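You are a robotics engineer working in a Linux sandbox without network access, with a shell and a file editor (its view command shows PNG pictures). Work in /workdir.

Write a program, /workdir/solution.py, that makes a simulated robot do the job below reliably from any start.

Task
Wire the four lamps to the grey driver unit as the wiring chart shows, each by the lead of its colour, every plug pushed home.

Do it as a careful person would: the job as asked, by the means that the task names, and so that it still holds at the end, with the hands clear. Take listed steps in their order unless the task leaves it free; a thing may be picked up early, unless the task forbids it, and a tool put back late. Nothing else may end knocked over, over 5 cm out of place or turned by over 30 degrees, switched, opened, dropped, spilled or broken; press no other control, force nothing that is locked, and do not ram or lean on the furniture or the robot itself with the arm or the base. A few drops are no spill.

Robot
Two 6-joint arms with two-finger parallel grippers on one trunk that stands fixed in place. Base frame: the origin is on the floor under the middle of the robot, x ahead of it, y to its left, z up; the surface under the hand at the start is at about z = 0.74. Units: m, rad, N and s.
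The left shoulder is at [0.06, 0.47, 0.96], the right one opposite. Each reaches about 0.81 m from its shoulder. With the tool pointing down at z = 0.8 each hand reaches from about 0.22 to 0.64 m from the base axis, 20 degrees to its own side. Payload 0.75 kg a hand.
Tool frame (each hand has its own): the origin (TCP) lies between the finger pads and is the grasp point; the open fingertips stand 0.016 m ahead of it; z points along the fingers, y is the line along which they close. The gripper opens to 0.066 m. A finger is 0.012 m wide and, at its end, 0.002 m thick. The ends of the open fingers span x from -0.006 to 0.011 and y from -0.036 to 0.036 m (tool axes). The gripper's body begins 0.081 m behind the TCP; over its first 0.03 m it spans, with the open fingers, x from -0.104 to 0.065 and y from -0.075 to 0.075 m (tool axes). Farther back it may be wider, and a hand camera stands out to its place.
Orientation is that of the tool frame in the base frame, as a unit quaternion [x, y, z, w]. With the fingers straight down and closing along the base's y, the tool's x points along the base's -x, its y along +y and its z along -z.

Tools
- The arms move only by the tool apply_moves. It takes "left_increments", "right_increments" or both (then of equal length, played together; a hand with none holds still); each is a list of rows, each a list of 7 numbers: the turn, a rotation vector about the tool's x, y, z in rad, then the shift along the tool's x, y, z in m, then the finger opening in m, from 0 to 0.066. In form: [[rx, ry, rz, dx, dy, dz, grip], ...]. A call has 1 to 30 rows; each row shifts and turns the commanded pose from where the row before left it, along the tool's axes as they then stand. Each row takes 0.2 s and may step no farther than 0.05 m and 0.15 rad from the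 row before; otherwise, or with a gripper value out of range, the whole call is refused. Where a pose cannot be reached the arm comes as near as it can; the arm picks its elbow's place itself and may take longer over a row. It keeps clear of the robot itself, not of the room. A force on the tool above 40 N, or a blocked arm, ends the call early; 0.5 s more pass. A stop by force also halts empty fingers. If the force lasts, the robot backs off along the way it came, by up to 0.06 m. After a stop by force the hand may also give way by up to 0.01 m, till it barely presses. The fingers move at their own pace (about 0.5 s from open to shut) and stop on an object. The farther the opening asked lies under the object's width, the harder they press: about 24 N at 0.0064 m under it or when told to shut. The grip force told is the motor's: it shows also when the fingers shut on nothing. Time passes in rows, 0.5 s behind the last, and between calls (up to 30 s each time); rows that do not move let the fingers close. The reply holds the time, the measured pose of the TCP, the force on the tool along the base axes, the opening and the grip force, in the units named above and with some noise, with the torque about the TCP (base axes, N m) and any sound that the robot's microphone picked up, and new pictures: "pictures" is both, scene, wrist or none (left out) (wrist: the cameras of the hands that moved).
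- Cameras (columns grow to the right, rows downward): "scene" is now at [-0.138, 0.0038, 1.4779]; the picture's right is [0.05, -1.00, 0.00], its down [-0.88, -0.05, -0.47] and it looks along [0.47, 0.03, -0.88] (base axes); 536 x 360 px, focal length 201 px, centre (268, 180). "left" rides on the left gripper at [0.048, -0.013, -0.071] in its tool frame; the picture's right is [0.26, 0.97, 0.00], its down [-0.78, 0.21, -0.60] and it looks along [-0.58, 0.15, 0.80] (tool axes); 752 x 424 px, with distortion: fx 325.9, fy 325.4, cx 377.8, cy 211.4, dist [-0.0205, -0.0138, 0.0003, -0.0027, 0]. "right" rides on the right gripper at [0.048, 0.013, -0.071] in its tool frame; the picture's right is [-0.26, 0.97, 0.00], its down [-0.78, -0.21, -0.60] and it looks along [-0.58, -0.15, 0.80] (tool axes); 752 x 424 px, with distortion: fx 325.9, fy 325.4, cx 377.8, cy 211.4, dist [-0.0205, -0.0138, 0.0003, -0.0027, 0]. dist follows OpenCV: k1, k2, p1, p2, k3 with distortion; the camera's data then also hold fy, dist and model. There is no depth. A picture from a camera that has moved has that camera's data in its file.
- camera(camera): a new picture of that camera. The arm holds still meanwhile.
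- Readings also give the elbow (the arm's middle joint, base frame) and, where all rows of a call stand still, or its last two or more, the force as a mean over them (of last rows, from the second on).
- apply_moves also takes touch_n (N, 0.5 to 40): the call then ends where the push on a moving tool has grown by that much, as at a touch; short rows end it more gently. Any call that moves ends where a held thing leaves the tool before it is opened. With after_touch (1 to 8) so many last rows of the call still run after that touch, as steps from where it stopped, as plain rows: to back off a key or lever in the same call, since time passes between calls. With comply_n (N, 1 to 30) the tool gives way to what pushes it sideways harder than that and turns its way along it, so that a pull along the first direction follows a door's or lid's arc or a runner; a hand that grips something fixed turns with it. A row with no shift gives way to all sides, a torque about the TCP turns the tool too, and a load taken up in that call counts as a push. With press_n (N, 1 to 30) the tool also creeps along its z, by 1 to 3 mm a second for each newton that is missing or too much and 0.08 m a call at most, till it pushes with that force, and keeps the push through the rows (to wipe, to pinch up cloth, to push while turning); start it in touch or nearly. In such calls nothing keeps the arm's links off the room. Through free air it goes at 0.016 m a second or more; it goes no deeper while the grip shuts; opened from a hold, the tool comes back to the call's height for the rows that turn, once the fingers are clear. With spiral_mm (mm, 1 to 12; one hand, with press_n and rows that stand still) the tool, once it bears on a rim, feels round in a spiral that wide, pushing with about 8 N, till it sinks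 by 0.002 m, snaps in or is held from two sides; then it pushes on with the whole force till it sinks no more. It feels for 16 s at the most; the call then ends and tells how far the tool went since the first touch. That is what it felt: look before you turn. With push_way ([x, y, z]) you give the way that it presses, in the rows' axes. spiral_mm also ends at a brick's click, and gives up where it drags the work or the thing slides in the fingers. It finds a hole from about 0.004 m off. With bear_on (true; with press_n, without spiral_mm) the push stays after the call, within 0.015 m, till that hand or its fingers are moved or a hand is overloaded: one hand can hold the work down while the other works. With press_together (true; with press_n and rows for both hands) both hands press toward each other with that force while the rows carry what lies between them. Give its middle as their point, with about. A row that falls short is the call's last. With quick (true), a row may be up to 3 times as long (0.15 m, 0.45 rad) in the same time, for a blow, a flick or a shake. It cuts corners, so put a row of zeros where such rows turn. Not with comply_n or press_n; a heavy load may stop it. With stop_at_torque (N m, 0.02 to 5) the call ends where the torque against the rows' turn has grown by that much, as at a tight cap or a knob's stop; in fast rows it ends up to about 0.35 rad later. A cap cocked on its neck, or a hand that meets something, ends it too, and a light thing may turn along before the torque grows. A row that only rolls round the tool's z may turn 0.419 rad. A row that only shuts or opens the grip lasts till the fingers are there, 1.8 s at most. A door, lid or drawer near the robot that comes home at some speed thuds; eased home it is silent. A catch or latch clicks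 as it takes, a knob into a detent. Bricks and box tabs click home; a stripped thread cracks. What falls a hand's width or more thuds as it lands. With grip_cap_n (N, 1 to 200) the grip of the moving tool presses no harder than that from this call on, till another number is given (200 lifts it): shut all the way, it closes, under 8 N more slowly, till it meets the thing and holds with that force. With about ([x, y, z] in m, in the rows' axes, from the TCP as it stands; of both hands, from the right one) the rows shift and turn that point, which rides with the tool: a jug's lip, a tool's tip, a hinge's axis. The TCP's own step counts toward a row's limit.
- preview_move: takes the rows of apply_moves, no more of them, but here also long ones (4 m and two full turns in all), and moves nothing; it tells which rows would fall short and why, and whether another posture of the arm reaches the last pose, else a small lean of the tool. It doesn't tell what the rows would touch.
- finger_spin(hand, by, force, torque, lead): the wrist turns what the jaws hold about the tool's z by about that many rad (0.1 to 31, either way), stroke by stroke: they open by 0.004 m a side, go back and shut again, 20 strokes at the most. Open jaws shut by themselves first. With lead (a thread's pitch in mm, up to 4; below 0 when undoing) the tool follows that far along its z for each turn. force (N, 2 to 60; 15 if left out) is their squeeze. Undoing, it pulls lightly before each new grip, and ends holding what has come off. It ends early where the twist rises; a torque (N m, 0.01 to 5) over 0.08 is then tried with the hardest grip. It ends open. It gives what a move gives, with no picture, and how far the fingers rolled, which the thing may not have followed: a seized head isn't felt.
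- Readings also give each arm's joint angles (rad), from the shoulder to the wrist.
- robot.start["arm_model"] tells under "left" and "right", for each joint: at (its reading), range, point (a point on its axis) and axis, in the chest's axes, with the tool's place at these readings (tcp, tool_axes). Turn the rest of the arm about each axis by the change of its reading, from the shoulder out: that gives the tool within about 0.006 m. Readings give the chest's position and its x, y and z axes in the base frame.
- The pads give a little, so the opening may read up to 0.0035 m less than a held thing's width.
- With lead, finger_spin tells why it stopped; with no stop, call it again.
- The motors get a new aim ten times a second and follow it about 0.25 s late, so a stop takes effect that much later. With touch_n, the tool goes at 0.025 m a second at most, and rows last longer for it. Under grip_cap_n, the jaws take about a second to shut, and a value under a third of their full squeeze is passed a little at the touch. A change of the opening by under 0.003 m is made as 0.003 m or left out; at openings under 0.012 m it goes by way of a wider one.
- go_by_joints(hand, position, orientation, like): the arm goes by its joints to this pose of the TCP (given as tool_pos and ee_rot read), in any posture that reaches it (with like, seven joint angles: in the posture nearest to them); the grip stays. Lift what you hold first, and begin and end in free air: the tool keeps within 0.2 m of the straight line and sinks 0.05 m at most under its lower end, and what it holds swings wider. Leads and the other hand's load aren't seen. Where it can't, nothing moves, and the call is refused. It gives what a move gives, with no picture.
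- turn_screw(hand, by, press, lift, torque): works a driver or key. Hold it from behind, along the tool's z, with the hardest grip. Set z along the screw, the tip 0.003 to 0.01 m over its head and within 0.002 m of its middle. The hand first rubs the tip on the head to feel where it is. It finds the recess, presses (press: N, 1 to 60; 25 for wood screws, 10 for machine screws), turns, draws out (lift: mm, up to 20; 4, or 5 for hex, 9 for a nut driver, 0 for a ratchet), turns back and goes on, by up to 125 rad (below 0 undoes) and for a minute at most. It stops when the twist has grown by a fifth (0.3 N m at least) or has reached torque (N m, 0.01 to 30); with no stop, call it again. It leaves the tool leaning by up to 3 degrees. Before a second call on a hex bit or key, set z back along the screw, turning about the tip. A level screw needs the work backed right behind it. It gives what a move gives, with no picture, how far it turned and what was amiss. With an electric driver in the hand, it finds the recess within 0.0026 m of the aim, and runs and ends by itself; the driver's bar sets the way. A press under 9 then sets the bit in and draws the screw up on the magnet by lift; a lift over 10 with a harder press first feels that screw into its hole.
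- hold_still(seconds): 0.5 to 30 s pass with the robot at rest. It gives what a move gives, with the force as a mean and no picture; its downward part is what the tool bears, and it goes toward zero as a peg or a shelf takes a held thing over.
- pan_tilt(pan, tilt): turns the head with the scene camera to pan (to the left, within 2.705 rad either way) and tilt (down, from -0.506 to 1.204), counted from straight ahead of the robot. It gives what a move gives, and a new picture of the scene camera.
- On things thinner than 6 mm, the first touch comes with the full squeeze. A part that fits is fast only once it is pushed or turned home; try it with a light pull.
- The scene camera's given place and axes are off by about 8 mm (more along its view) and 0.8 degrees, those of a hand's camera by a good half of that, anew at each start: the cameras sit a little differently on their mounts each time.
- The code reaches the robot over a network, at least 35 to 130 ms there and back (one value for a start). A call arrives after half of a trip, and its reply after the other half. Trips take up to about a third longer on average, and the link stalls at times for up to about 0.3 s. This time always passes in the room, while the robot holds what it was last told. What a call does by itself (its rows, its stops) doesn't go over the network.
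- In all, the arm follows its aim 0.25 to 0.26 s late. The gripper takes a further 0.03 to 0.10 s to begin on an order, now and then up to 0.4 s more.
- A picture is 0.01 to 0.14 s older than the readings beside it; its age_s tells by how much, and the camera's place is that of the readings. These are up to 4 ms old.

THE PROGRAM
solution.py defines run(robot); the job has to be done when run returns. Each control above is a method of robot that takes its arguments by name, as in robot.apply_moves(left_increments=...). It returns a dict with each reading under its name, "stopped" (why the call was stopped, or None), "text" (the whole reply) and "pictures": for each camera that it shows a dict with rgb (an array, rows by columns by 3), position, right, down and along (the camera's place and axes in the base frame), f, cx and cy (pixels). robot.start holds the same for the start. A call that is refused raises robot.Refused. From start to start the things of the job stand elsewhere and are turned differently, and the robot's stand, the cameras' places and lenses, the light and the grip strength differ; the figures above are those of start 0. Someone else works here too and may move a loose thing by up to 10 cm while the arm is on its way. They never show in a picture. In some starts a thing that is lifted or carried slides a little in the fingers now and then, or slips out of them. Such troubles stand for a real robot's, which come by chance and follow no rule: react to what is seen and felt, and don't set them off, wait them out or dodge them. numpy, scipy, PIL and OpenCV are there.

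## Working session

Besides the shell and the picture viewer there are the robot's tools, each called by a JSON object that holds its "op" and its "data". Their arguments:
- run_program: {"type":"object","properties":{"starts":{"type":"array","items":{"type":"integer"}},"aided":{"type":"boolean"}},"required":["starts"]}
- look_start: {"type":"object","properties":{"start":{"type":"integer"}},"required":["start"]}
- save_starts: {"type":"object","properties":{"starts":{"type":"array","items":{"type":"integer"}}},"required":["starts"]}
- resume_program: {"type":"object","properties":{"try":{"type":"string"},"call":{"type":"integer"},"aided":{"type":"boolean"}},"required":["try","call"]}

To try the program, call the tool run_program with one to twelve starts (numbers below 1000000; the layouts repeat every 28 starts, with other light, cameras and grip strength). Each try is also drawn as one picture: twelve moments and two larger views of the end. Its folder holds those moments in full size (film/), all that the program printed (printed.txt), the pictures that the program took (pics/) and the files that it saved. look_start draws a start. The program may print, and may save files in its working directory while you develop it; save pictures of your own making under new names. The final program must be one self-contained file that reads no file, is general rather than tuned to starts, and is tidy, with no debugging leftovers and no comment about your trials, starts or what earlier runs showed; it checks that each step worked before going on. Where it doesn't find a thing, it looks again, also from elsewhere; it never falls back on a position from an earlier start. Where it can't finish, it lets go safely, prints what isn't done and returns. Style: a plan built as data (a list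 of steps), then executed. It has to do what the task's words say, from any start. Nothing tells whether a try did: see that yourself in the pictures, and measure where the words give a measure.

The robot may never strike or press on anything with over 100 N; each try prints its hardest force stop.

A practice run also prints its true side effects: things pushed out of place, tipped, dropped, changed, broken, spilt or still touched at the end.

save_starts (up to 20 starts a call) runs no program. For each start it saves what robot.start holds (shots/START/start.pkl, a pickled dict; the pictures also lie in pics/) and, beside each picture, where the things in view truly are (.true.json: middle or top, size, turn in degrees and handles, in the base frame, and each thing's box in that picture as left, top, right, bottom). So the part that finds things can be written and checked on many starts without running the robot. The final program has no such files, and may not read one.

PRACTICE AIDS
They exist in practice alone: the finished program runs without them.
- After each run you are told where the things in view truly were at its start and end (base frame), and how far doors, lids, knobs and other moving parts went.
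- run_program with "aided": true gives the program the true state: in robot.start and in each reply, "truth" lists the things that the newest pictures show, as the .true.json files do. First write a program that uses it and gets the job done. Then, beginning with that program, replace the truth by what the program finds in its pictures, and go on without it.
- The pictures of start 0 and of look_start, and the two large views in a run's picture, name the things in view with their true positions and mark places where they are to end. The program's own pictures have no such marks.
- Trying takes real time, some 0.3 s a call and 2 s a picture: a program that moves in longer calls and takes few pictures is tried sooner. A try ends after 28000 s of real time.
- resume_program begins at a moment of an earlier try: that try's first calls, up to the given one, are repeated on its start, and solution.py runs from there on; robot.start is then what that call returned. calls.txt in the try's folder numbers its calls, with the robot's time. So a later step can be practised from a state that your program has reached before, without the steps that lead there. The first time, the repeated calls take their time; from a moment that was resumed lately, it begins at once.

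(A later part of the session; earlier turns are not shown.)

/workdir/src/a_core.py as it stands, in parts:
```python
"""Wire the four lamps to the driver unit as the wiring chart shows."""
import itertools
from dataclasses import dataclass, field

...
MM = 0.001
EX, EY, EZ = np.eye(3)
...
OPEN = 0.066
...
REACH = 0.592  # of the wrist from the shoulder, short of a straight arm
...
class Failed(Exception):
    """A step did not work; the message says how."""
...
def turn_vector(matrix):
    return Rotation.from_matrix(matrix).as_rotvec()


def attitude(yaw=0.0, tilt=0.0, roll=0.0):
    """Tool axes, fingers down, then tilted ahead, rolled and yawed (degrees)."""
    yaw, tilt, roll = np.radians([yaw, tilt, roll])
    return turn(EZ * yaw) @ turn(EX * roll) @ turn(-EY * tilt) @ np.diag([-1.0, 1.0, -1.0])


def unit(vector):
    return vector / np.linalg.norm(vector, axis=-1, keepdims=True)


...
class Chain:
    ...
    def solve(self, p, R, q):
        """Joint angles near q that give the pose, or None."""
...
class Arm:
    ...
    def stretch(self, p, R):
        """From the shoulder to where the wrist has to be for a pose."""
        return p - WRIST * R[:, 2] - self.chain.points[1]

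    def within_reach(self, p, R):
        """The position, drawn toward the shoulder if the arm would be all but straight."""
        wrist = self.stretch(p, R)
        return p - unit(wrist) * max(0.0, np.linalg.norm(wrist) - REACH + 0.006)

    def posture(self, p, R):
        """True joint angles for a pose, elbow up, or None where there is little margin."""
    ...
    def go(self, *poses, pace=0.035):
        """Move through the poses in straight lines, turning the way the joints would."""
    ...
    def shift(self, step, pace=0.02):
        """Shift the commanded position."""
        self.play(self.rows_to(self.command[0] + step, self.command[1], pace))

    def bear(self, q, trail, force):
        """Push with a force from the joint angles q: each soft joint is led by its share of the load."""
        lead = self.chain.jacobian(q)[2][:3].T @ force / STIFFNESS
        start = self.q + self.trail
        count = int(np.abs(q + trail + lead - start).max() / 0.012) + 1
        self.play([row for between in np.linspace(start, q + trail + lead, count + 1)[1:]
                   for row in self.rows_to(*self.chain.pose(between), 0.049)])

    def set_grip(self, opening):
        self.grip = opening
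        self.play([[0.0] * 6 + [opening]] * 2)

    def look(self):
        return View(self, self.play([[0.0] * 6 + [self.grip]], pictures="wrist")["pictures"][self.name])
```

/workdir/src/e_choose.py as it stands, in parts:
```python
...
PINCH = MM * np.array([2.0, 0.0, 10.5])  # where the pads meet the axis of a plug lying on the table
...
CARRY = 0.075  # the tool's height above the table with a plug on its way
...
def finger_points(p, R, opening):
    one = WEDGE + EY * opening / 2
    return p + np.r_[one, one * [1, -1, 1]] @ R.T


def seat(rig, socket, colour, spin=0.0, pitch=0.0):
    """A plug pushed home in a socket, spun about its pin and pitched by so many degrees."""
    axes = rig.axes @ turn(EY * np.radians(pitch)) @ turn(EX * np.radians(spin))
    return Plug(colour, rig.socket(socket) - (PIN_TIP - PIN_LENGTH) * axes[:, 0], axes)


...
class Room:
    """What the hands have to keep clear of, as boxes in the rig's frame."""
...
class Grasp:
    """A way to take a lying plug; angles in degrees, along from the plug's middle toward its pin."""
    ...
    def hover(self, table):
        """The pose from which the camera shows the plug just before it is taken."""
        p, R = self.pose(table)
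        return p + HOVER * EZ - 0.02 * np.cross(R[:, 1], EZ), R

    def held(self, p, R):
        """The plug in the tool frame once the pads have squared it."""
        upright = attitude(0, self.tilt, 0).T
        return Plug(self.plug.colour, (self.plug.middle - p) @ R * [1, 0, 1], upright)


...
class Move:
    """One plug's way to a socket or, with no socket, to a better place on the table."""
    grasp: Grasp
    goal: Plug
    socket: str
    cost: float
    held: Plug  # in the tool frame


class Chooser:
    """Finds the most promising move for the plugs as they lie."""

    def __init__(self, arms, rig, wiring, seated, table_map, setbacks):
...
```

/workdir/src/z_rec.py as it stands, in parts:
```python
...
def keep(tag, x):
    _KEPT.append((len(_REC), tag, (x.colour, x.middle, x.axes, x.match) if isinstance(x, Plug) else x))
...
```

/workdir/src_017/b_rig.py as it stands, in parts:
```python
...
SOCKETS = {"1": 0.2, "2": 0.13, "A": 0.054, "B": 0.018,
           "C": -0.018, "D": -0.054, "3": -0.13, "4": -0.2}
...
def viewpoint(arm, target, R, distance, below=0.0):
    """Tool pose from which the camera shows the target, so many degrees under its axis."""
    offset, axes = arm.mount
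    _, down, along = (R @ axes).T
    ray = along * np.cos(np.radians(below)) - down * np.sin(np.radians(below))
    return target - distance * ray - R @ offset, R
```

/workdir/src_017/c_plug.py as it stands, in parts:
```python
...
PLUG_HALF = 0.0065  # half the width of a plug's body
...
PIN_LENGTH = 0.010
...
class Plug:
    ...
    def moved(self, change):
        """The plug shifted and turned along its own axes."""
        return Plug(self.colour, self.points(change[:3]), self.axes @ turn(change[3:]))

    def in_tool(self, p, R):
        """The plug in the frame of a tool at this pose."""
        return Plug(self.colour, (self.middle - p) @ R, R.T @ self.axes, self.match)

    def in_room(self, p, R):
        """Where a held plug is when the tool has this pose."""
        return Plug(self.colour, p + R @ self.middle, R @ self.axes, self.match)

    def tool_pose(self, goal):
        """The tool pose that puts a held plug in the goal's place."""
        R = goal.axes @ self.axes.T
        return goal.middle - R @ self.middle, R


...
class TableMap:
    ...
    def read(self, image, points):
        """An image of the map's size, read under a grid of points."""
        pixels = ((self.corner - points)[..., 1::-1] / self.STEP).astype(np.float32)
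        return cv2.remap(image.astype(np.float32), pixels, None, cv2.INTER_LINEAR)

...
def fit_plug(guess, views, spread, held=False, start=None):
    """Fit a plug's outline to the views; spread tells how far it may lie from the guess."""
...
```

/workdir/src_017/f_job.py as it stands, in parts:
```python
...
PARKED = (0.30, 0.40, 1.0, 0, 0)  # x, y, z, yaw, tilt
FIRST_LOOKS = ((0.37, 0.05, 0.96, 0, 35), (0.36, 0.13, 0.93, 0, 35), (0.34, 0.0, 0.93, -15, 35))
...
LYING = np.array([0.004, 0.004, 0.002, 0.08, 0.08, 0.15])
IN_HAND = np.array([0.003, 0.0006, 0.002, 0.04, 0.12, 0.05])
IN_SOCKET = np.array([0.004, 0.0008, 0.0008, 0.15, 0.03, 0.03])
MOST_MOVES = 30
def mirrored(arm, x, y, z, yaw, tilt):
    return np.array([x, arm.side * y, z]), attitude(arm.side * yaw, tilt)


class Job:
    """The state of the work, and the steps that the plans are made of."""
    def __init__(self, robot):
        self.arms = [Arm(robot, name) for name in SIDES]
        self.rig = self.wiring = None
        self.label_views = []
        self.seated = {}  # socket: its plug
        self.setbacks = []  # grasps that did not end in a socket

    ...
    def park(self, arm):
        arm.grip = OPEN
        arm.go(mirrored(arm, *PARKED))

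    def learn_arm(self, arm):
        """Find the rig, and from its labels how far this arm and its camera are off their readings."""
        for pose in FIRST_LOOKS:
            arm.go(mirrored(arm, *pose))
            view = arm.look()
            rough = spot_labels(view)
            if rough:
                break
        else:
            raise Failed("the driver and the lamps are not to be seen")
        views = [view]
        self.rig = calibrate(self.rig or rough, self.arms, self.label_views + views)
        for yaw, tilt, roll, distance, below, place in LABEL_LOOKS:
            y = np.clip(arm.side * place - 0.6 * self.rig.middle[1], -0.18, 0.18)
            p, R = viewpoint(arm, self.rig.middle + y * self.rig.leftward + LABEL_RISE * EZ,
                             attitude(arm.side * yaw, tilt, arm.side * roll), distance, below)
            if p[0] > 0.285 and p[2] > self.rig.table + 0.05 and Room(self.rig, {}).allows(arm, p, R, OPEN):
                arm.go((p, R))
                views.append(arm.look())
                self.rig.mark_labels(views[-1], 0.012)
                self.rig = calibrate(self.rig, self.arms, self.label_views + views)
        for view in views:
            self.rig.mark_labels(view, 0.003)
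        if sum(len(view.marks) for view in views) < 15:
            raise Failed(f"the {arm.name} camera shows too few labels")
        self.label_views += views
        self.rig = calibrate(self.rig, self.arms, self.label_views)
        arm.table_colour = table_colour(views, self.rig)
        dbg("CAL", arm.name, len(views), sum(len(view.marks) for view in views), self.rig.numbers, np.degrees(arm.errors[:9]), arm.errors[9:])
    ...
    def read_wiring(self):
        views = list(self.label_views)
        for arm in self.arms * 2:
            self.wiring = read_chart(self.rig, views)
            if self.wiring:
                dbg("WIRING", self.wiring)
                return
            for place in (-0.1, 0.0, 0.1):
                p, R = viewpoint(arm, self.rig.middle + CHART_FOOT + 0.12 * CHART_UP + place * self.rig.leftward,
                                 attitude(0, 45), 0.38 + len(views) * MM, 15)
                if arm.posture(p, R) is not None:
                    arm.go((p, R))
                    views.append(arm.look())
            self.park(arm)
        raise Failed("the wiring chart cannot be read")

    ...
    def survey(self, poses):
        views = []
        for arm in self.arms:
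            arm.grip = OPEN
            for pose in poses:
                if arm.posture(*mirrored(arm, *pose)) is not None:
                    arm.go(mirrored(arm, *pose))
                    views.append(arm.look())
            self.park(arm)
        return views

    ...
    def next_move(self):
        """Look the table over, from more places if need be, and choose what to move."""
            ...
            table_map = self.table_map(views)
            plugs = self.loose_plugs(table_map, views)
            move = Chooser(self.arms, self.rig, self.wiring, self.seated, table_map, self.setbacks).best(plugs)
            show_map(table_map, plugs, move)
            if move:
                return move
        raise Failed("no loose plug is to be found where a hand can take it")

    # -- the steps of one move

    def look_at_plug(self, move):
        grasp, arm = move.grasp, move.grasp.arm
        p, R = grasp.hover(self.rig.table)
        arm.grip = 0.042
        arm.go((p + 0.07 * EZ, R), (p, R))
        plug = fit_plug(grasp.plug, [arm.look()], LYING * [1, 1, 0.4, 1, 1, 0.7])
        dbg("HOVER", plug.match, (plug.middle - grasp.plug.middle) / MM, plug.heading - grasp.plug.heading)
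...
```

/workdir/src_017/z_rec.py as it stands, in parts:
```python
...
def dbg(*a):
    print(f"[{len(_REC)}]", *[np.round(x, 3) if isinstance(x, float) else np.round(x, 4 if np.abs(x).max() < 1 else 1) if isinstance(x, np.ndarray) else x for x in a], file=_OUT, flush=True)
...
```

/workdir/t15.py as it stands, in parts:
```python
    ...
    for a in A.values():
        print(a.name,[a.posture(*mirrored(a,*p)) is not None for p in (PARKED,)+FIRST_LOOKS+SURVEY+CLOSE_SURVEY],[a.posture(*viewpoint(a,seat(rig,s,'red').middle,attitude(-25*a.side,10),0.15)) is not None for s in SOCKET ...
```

```bash
cd /workdir && python - <<'E'
f='src/f_job.py'
s=open(f).read()
s=s.replace('''        self.seated = {}  # socket: its plug
''','''        self.seated = {}  # socket: the plug that is home in it
        self.hanging = {}  # socket: the plug that is in it, but not home
''')
s=s.replace('''        arm.go(mirrored(arm, *PARKED))

''','''        arm.go(mirrored(arm, *PARKED))

    def make_way(self, arm):
        """Park the other arm, unless it is parked."""
        for other in self.arms:
            if other is not arm and np.linalg.norm(other.pose[0] - mirrored(other, *PARKED)[0]) > 0.05:
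                self.park(other)

''')
s=s.replace('''        for pose in FIRST_LOOKS:
''','''        self.make_way(arm)
        for pose in FIRST_LOOKS:
''')
s=s.replace('''            for place in (-0.1, 0.0, 0.1):
''','''            self.make_way(arm)
            for place in (-0.1, 0.0, 0.1):
''').replace('''                    views.append(arm.look())
            self.park(arm)
        raise Failed("the wiring''','''                    views.append(arm.look())
        raise Failed("the wiring''')
s=s.replace('''        for arm in self.arms:
            arm.grip = OPEN
            for pose in poses:''','''        for arm in sorted(self.arms, key=lambda arm: abs(arm.pose[0][1])):
            self.make_way(arm)
            arm.grip = OPEN
            for pose in poses:''').replace('''                    views.append(arm.look())
            self.park(arm)
        return views''','''                    views.append(arm.look())
        return views''')
a=s.index('    # -- the steps of one move')
s=s[:a]+'''    def second_push(self, socket):
        """The move that takes a hanging plug out of its socket and pushes it in afresh."""
        plug = self.hanging[socket]
        aside = Plug(plug.colour, np.r_[self.rig.socket(socket)[:2] - 0.17 * self.rig.inward[:2],
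                                        self.rig.table + PLUG_HALF], self.rig.axes)
        grasp = Grasp(self.nearer_arm(plug.middle), aside, 30, 0, 0, 0.0, 0.027, 0.0)
        return Move(grasp, plug, socket, 0.0, grasp.held(*grasp.pose(self.rig.table)))

    def nearer_arm(self, point):
        return max(self.arms, key=lambda arm: arm.side * point[1])

    # -- taking a plug

    def look_at_plug(self, move):
        grasp, arm = move.grasp, move.arm
        p, R = grasp.hover(self.rig.table)
        arm.grip = 0.042
        arm.go((arm.within_reach(p + 0.07 * EZ, R), R), (p, R))
        plug = fit_plug(grasp.plug, [arm.look()], LYING * [1, 1, 0.4, 1, 1, 0.7])
        dbg("HOVER", plug.match, (plug.middle - grasp.plug.middle) / MM, plug.heading - grasp.plug.heading)
        keep("hover", plug)
        if plug.match < 0.45:
            raise Failed("the plug is not where it was seen")
        grasp.plug = plug

    def reach_down(self, move):
        grasp, arm = move.grasp, move.arm
        p, R = grasp.pose(self.rig.table)
        arm.grip = grasp.opening
        arm.go((p + 0.028 * EZ, R))
        for height in (0.021, 0.015, 0.01, 0.005, 0.002, 0.0):
            tips = finger_points(*arm.pose, grasp.opening)
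            step = p + R @ PINCH - (arm.pose[0] + arm.pose[1] @ PINCH)
            step[2] = max(self.rig.table + height - tips[:, 2].min(), -0.008 if height > 0.004 else -0.004)
            arm.shift(step)
            dbg("  down", height, (p + R @ PINCH - (arm.pose[0] + arm.pose[1] @ PINCH)) / MM, (arm.command[0] - arm.read[0]) / MM, arm.force)
        if finger_points(*arm.pose, grasp.opening)[:, 2].min() > self.rig.table + 0.008:
            raise Failed("the fingers do not get down beside the plug")
        move.held = grasp.held(*arm.pose)

    def reach_into_row(self, move):
        """Set the fingers round a plug that hangs in its socket."""
        arm = move.arm
        p, R = move.held.tool_pose(self.seating(move))
        p = p + move.goal.middle - move.held.in_room(p, R).middle
        arm.grip = move.grasp.opening
        arm.go((arm.within_reach(p - 0.1 * R[:, 2], R), R), (p - 0.035 * R[:, 2], R), pace=0.025)
        for back in (0.028, 0.021, 0.014, 0.007, 0.002, 0.0):
            arm.shift(p - back * R[:, 2] - arm.pose[0])

    def grip(self, move):
        arm = move.arm
        arm.set_grip(0.0)
        dbg("GRIP", arm.opening)
        least, most = (0.0105, 0.0135) if move.grasp.along > -0.012 else (0.004, 0.0135)
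        if not least < arm.opening < most:
            raise Failed("the fingers do not hold the plug alone")

    def carry(self, move):
        """Lift the plug and bring it over its goal, keeping back from the rig."""
        arm, height = move.arm, self.rig.table + CARRY
        legs = []
        for p, R in (arm.pose, move.held.tool_pose(move.goal)):
            p = p - self.rig.inward * max(0.0, (p - self.rig.middle) @ self.rig.inward + 0.06)
            legs.append((arm.within_reach(np.r_[p[:2], height], R), R))
        arm.go(*legs, pace=0.02)

    def find_in_hand(self, move):
        """Measure how the plug sits in the fingers now."""
        arm = move.arm
        plug = fit_plug(move.held.in_room(*arm.pose), [arm.look()], IN_HAND, held=True)
        dbg("HELD", plug.match, arm.opening, plug.in_tool(*arm.pose).middle / MM, np.degrees(turn_vector(attitude(0, move.grasp.tilt) @ plug.in_tool(*arm.pose).axes)))
        keep("held", plug)
        if arm.opening < 0.003 or plug.match < 0.3:
            raise Failed("the plug is not to be seen in the fingers")
        move.held = plug.in_tool(*arm.pose)

    def lay_down(self, move):
        arm = move.arm
        p, R = move.held.tool_pose(move.goal)
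        p = p + EZ * max(0.0, self.rig.table - finger_points(p, R, 0.03)[:, 2].min())
        arm.go((arm.within_reach(p + 0.015 * EZ, R), R), pace=0.02)
        for height in (0.008, 0.004, 0.002):
            arm.shift(EZ * max(p[2] + height - arm.pose[0][2], -0.007))

    # -- plugging it in

    def seating(self, move):
        goal = Room(self.rig, self.seated, REACH - 0.004).seating(move.arm, move.held, move.socket)
        if not goal:
            raise Failed("the plug cannot be brought to its socket as it is held")
        return goal

    def tip_gap(self, move, point):
        """From the tip of the held plug to a point."""
        return point - move.held.in_room(*move.arm.pose).tip

    def depth(self, move):
        """How deep the pin of the held plug is in its socket."""
        return -self.tip_gap(move, self.rig.socket(move.socket)) @ self.rig.inward

    def plug_in(self, move):
        """Push the plug home, trying round about if the pin meets the face instead of the hole."""
        for left, up in ((0, 0), (0, 0), (0, 2), (0, -2)):
            self.find_in_hand(move)
            trail = self.set_pin(move, self.rig.socket(move.socket) + MM * (left * self.rig.leftward + up * EZ))
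            if self.push_home(move, trail):
                return
            self.draw_back(move)
        raise Failed("the pin does not go into its hole")

    def set_pin(self, move, hole):
        """Set the pin on the hole, moving only ahead and down; returns how the joints trailed on the way."""
        arm, inward = move.arm, self.rig.inward
        p, R = move.held.tool_pose(self.seating(move))
        arm.go((p - 0.036 * inward + 0.012 * EZ, R), pace=0.015)
        arm.shift(self.tip_gap(move, hole - 0.016 * inward + 0.003 * EZ))
        self.find_in_hand(move)
        dbg("ENTER", (hole - self.rig.socket(move.socket)) / MM, -self.tip_gap(move, hole) / MM, np.degrees(turn_vector(self.rig.axes.T @ move.held.in_room(*arm.pose).axes)), np.linalg.norm(arm.stretch(p, R)))
        trails = []
        for depth, above in ((-12, 1.5), (-9, 0.5), (-6.5, 0), (-4.5, 0), (-2.5, 0), (-0.5, 0), (1.5, 0)):
            arm.shift(self.tip_gap(move, hole + MM * (depth * inward + above * EZ)))
            trails.append(arm.trail)
            dbg("  near", float(depth), -self.tip_gap(move, hole) / MM, (arm.command[0] - arm.read[0]) / MM, arm.force)
        return np.mean(trails[2:5], 0)

    def push_home(self, move, trail):
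        """Push along the pin, harder and harder, till the plug snaps in; tells whether it is home."""
        arm, inward = move.arm, self.rig.inward
        p, R = arm.read
        way = inward + 0.3 * unit(arm.stretch(*arm.pose) * [1, 1, 0])
        way = way / (way @ inward)
        snaps = arm.heard.count("snap")

        def push(force):
            on_line = arm.chain.solve(p + inward * ((arm.read[0] - p) @ inward), R, arm.q)
            arm.bear(arm.q if on_line is None else on_line, trail, force * way)
            dbg("  push", float(force), -self.tip_gap(move, self.rig.socket(move.socket)) / MM, (arm.command[0] - arm.read[0]) / MM, np.degrees(turn_vector(arm.read[1] @ R.T)), arm.force, arm.opening, arm.heard)

        try:
            for force in range(5, 36, 3):
                push(force)
                missed = force > 12 and self.depth(move) < 0.003
                if (missed or arm.heard.count("snap") > snaps or self.depth(move) > 0.013
                        or np.linalg.norm(arm.force) > 36.5):
                    break
            push(0)
        except Failed:
            dbg("STOPPED", arm.force)
            if arm.opening < 0.003:
                raise
        if arm.heard.count("snap") > snaps:
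            return True
        self.find_in_hand(move)
        dbg("NOSNAP", self.depth(move) / MM)
        return self.depth(move) > PIN_LENGTH - 0.0012

    def draw_back(self, move):
        move.arm.shift(-0.035 * self.rig.inward, pace=0.008)

    def let_go(self, move):
        arm = move.arm
        arm.set_grip(0.024)
        p, R = arm.pose
        arm.shift(arm.within_reach(p - 0.05 * R[:, 2], R) - p, pace=0.012)

    def rise(self, move):
        arm = move.arm
        p, R = arm.pose
        arm.shift(arm.within_reach(p + EZ * max(0.0, self.rig.table + 0.13 - p[2]), R) - p)

    def review(self, socket):
        """Look whether a plug is home in the socket, hangs in it or is missing."""
        home = seat(self.rig, socket, self.wiring[socket])
        for arm in sorted(self.arms, key=lambda arm: abs(arm.pose[0][1])):
            p, R = viewpoint(arm, home.middle, attitude(-25 * arm.side, 10), 0.18)
            if arm.posture(p, R) is not None:
                break
        self.make_way(arm)
        arm.grip = OPEN
        arm.go((p, R))
        view = arm.look()
        plug = max((fit_plug(home.moved(np.array([-out, 0, 0, spin, 0, 0])), [view], IN_SOCKET)
                    for out in (0.0, 0.006) for spin in (0.0, 0.4, -0.4)), key=lambda plug: plug.match)
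        dbg("SEAT", socket, plug.match, (plug.middle - home.middle) / MM, np.degrees(turn_vector(self.rig.axes.T @ plug.axes)))
        keep("seat", plug)
        self.seated.pop(socket, None)
        self.hanging.pop(socket, None)
        if plug.match > 0.45:
            (self.seated if (home.middle - plug.middle) @ self.rig.inward < 0.002 else self.hanging)[socket] = plug

    # -- the whole

    def steps_for(self, move):
        if move.socket in self.hanging:
            return [self.reach_into_row, self.grip, self.draw_back, self.plug_in, self.let_go]
        take = [self.look_at_plug, self.reach_down, self.grip, self.carry]
        return take + ([self.plug_in, self.let_go] if move.socket else [self.lay_down, self.let_go, self.rise])

    def recover(self, move):
        """After a step that failed: lay the plug back if it is in the air, and take the hand up."""
        arm = move.arm
        steps = [self.rise] if arm.grip else [self.let_go, self.rise]
        if not arm.grip and arm.opening > 0.003 and arm.pose[0][2] > self.rig.table + 0.035:
            move.goal = move.grasp.plug
            near_rig = (self.rig.middle - arm.pose[0]) @ self.rig.inward < 0.04
            steps = [self.draw_back] * int(near_rig) + [self.carry, self.lay_down] + steps
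        for step in steps:
            with contextlib.suppress(Failed):
                step(move)

    def make(self, move):
        """Carry out one move and see what came of it."""
        arm = move.arm
        g = move.grasp; dbg("MOVE", g.plug.colour, g.plug.middle, round(g.plug.heading), g.arm.name, "tilt", g.tilt, "roll", g.roll, "twist", g.twist, "along", g.along, "open", g.opening, "->", move.socket, move.goal.middle, np.degrees(turn_vector(move.goal.axes)).round(), "cost", g.cost, move.cost)
        self.make_way(arm)
        arm.heard, touched = "", []
        try:
            for step in self.steps_for(move):
                if step in (self.plug_in, self.reach_into_row):
                    touched = [move.socket]
                step(move)
        except Failed as trouble:
            dbg("FAILED", trouble)
            self.recover(move)
        dbg("HEARD", arm.heard)
        for socket in sorted({*touched, *(self.seated if "pop" in arm.heard else ())}, key=SOCKETS.get):
            self.review(socket)
        if move.socket not in self.seated:
            self.setbacks.append(move.grasp)

    def wire(self):
        for _ in range(MOST_MOVES):
            if len(self.seated) == len(SOCKETS):
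                for socket in SOCKETS:
                    self.review(socket)
            if len(self.seated) == len(SOCKETS):
                return
            self.make(self.second_push(min(self.hanging)) if self.hanging else self.next_move())
        raise Failed("too many moves came to nothing")


def run(robot):
    job = Job(robot)
    left, right = job.arms
    plan = [("find the rig with the left hand", job.learn_arm, left),
            ("find the rig with the right hand", job.learn_arm, right),
            ("read the wiring chart", job.read_wiring),
            ("wire the lamps", job.wire)]
    for name, step, *arguments in plan:
        try:
            step(*arguments)
        except (Failed, robot.Refused) as trouble:
            print(f"Could not {name}: {trouble}. Sockets without a plug pushed home:", *sorted(set(SOCKETS) - set(job.seated)))
            break
    for arm in job.arms:
        with contextlib.suppress(Failed, robot.Refused):
            job.park(arm)
'''
open(f,'w').write(s)
def sub(f,a,b):
    s=open(f).read(); assert s.count(a)==1,(f,a,s.count(a)); open(f,'w').write(s.replace(a,b))
sub('src/a_core.py','import itertools\nfrom dataclasses import dataclass, field','import contextlib\nimport itertools\nfrom dataclasses import dataclass')
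sub('src/e_choose.py','''    held: Plug  # in the tool frame
''','''    held: Plug  # in the tool frame

    @property
    def arm(self):
        return self.grasp.arm
''')
E
sed -i 's/attitude(-25\*a.side,10),0.15/attitude(-25*a.side,10),0.18/' t15.py; ./b.sh && time python t15.py | cut -c1-200 | head -60
```

```text
built
FITS red 2 [([0.285, 0.378, 0.745], 79, 0.96), ([0.209, 0.003, 0.745], -107, 0.97), ([0.211, 0.033, 0.745], 98, 0.21), ([0.284, 0.361, 0.745], -87, 0.4)]
FITS yellow 2 [([0.448, 0.316, 0.744], 90, 0.99), ([0.447, -0.07, 0.744], -90, 0.98)]
FITS green 2 [([0.396, 0.415, 0.743], 78, 0.99), ([0.32, 0.036, 0.744], -101, 0.93), ([0.394, 0.398, 0.745], -87, 0.36), ([0.325, 0.05, 0.744], 65, 0.41)]
FITS blue 2 [([0.211, 0.256, 0.744], 89, 0.98), ([0.21, -0.129, 0.746], -96, 0.98), ([0.214, 0.235, 0.745], -89, 0.31), ([0.207, -0.099, 0.744], 106, 0.28)]
013* [0.503 0.136 0.78 ] 2.831289291381836
red [0.209 0.003 0.745] -107 left tilt 20 roll -24 twist 0 along 0.0 open 0.021 -> A [0.488 0.19  0.78 ] [0. 0. 0.] cost 4.46 4.46  0.3s
red [0.285 0.378 0.745] 79 left tilt 30 roll 0 twist 0 along 0.0 open 0.027 -> 2 [0.488 0.266 0.78 ] [0. 0. 0.] cost 0.48 0.48  0.1s
yellow [0.448 0.316 0.744] 90 left tilt 20 roll -24 twist -15 along 0.0 open 0.027 -> B [0.488 0.154 0.78 ] [0. 0. 0.] cost 3.36 3.36  0.6s
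yellow [ 0.447 -0.07   0.744] -90 left tilt 30 roll 24 twist 0 along 0.0 open 0.027 -> 3 [0.488 0.006 0.78 ] [-12.  -0.   0.] cost 2.66 3.06  0.4s
green [0.396 0.415 0.743] 78 left tilt 30 roll 0 twist 0 along 0.0 open 0.027 -> D [0.488 0.082 0.78 ] [0. 0. 0.] cost 1.47 1.47  0.1s
green [0.32  0.036 0.744] -101 left tilt 30 roll 0 twist 0 along 0.0 open 0.027 -> D [0.488 0.082 0.78 ] [0. 0. 0.] cost 0.20 0.80  0.2s
blue [0.211 0.256 0.744] 89 left tilt 20 roll 24 twist 0 along 0.0 open 0.027 -> 1 [0.487 0.336 0.78 ] [0. 0. 0.] cost 2.74 2.74  0.4s
blue [ 0.21  -0.129  0.746] -96 right tilt 20 roll -24 twist 0 along 0.0 open 0.027 -> None [ 0.29  -0.104  0.745] [  0.   0. -90.] cost 3.03 6.83  0.8s
left [True, True, True, True, True, True, True, True, True, True] [True, True, True, True, True, True, True, False]
right [True, True, True, True, True, True, True, True, True, True] [False, False, False, False, False, False, True, True]
FITS red 2 [([0.416, -0.339, 0.747], -74, 0.98), ([0.305, 0.029, 0.746], 104, 0.91), ([0.528, -0.417, 0.748], 80, 0.42), ([0.529, -0.441, 0.748], -88, 0.52)]
FITS yellow 2 [([0.42, -0.206, 0.748], -89, 0.98), ([0.424, 0.179, 0.747], 89, 0.97)]
FITS green 2 [([0.333, -0.181, 0.748], -85, 0.91), ([0.307, 0.203, 0.746], 93, 0.9), ([0.329, -0.166, 0.748], 110, 0.49), ([0.306, 0.188, 0.749], -101, 0.49)]
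FITS blue 2 [([0.367, 0.044, 0.749], 88, 0.9), ([0.294, -0.331, 0.747], -96, 0.97), ([0.293, -0.31, 0.748], 103, 0.45)]
015_start15 [ 0.497 -0.067  0.782] 2.7490758895874023
red [ 0.416 -0.339  0.747] -74 right tilt 30 roll 0 twist 0 along -0.005 open 0.027 -> A [ 0.482 -0.013  0.782] [12.  0.  0.] cost 0.88 1.18  0.2s
red [0.305 0.029 0.746] 104 right tilt 30 roll 0 twist 0 along 0.0 open 0.027 -> A [ 0.482 -0.013  0.782] [12.  0.  0.] cost 0.19 1.10  0.2s
yellow [ 0.42  -0.206  0.748] -89 right tilt 30 roll 12 twist 0 along 0.0 open 0.027 -> 3 [ 0.482 -0.197  0.782] [0. 0. 0.] cost 1.03 1.03  0.2s
yellow [0.424 0.179 0.747] 89 left tilt 30 roll -12 twist 0 along 0.0 open 0.027 -> B [ 0.482 -0.049  0.782] [-12.  -0.   0.] cost 1.05 2.22  0.3s
green [ 0.333 -0.181  0.748] -85 right tilt 30 roll 0 twist 0 along -0.009000000000000001 open 0.021 -> 4 [ 0.482 -0.267  0.782] [0. 0. 0.] cost 2.76 2.76  0.1s
green [0.307 0.203 0.746] 93 left tilt 30 roll 0 twist 0 along 0.0 open 0.027 -> None [0.29  0.083 0.747] [ 0.  0. 90.] cost 0.55 4.85  0.7s
blue [ 0.294 -0.331  0.747] -96 right tilt 30 roll 0 twist 0 along 0.0 open 0.027 -> C [ 0.482 -0.085  0.782] [0. 0. 0.] cost 0.53 0.53  0.2s
blue [0.367 0.044 0.749] 88 right tilt 30 roll 0 twist 0 along 0.0 open 0.021 -> C [ 0.482 -0.085  0.782] [0. 0. 0.] cost 0.65 1.25  0.2s
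left [True, True, True, True, True, True, True, True, True, True] [True, True, True, True, False, False, False, False]
right [True, True, True, True, True, True, True, True, True, True] [False, False, True, True, True, True, True, True]
FITS red 2 [([0.374, 0.253, 0.747], 98, 0.93), ([0.429, -0.127, 0.75], -81, 0.96), ([0.429, -0.109, 0.747], 83, 0.25), ([0.373, 0.231, 0.746], -104, 0.31)]
FITS yellow 2 [([0.403, 0.125, 0.746], 78, 0.9), ([0.334, -0.253, 0.747], -100, 0.98)]
FITS green 2 [([0.335, -0.121, 0.748], -101, 0.89), ([0.412, 0.255, 0.745], 77, 0.94), ([0.41, 0.238, 0.747], -87, 0.36)]
FITS blue 2 [([0.297, 0.253, 0.745], 78, 0.9), ([0.221, -0.124, 0.75], -102, 0.94), ([0.296, 0.24, 0.747], -90, 0.49), ([0.221, -0.101, 0.747], 99, 0.28)]
015_start21 [ 0.503 -0.015  0.782] 2.5468266010284424
red [ 0.429 -0.127  0.75 ] -81 right tilt 30 roll 0 twist 15 along 0.0 open 0.027 -> A [0.488 0.039 0.782] [12.  0.  0.] cost 0.72 1.85  0.2s
red [0.374 0.253 0.747] 98 left tilt 30 roll 0 twist 0 along 0.0 open 0.027 -> 2 [0.487 0.115 0.782] [0. 0. 0.] cost 0.69 0.69  0.1s
yellow [ 0.334 -0.253  0.747] -100 right tilt 30 roll 0 twist 0 along 0.0 open 0.027 -> 3 [ 0.488 -0.145  0.782] [0. 0. 0.] cost 0.48 0.48  0.1s
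yellow [0.403 0.125 0.746] 78 left tilt 30 roll 0 twist 0 along 0.0 open 0.021 -> B [0.488 0.003 0.782] [-12.  -0.   0.] cost 4.82 5.33  0.2s
green [0.412 0.255 0.745] 77 left tilt 30 roll 0 twist 0 along -0.005 open 0.027 -> D [ 0.488 -0.069  0.782] [-24.  -0.   0.] cost 0.87 2.55  0.3s
green [ 0.335 -0.121  0.748] -101 right tilt 30 roll 0 twist 0 along 0.0 open 0.027 -> 4 [ 0.488 -0.215  0.782] [0. 0. 0.] cost 0.21 0.26  0.2s
blue [ 0.221 -0.124  0.75 ] -102 right tilt 30 roll -24 twist 0 along 0.0 open 0.027 -> C [ 0.488 -0.033  0.782] [0. 0. 0.] cost 2.47 2.63  0.4s
blue [0.297 0.253 0.745] 78 left tilt 30 roll 0 twist 0 along 0.0 open 0.027 -> 1 [0.487 0.185 0.782] [0. 0. 0.] cost 0.54 0.54  0.1s
left [True, True, True, True, True, True, True, True, True, True] [True, True, True, True, True, False, False, False]
right [True, True, True, True, True, True, True, True, True, True] [False, False, True, True, True, True, True, True]
FITS red 2 [([0.346, -0.283, 0.749], -102, 0.97), ([0.434, 0.094, 0.745], 75, 0.96), ([0.429, 0.073, 0.746], -92, 0.19)]
FITS yellow 2 [([0.397, -0.099, 0.745], -103, 0.97), ([0.494, 0.273, 0.747], 74, 0.98), ([0.401, -0.078, 0.745], 68, 0.22)]
FITS green 2 [([0.433, -0.202, 0.747], -72, 0.96), ([0.319, 0.167, 0.745], 107, 0.81), ([0.322, 0.144, 0.746], -95, 0.33)]
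FITS blue 2 [([0.238, 0.125, 0.746], 91, 0.81), ([0.235, -0.263, 0.748], -91, 0.95), ([0.233, -0.249, 0.748], 105, 0.51), ([0.239, 0.109, 0.747], -79, 0.37)]
015_start24 [ 0.503 -0.014  0.782] 2.6509130001068115
red [ 0.346 -0.283  0.749] -102 right tilt 30 roll 0 twist 0 along 0.0 open 0.027 -> A [0.488 0.039 0.782] [12.  0.  0.] cost 0.57 1.61  0.2s
red [0.434 0.094 0.745] 75 left tilt 30 roll -12 twist 0 along 0.0 open 0.027 -> 2 [0.488 0.115 0.782] [0. 0. 0.] cost 0.78 1.02  0.2s
yellow [0.494 0.273 0.747] 74 left tilt 20 roll -24 twist 0 along 0.0 open 0.027 -> B [0.488 0.003 0.782] [-12.  -0.   0.] cost 3.66 4.30  0.4s
yellow [ 0.397 -0.099  0.745] -103 right tilt 20 roll 12 twist 0 along 0.0 open 0.021 -> 3 [ 0.488 -0.145  0.782] [0. 0. 0.] cost 2.75 2.85  0.2s
green [ 0.433 -0.202  0.747] -72 right tilt 30 roll 0 twist 15 along 0.0 open 0.027 -> 4 [ 0.489 -0.215  0.782] [0. 0. 0.] cost 0.88 0.88  0.2s
green [0.319 0.167 0.745] 107 left tilt 30 roll 0 twist 0 along 0.0 open 0.027 -> D [ 0.488 -0.069  0.782] [-24.  -0.   0.] cost 0.36 2.10  0.2s
blue [ 0.235 -0.263  0.748] -91 right tilt 30 roll -24 twist 0 along 0.0 open 0.027 -> C [ 0.488 -0.033  0.782] [0. 0. 0.] cost 2.75 2.92  0.4s
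blue [0.238 0.125 0.746] 91 left tilt 30 roll 24 twist 0 along 0.0 open 0.027 -> 1 [0.488 0.185 0.782] [0. 0. 0.] cost 2.53 2.53  0.4s
left [True, True, True, True, True, True, True, True, True, True] [True, True, True, True, True, False, False, False]
right [True, True, True, True, True, True, True, True, True, True] [False, False, True, True, True, True, True, True]
real	0m24.244s
user	0m25.148s
sys	0m0.972s
```

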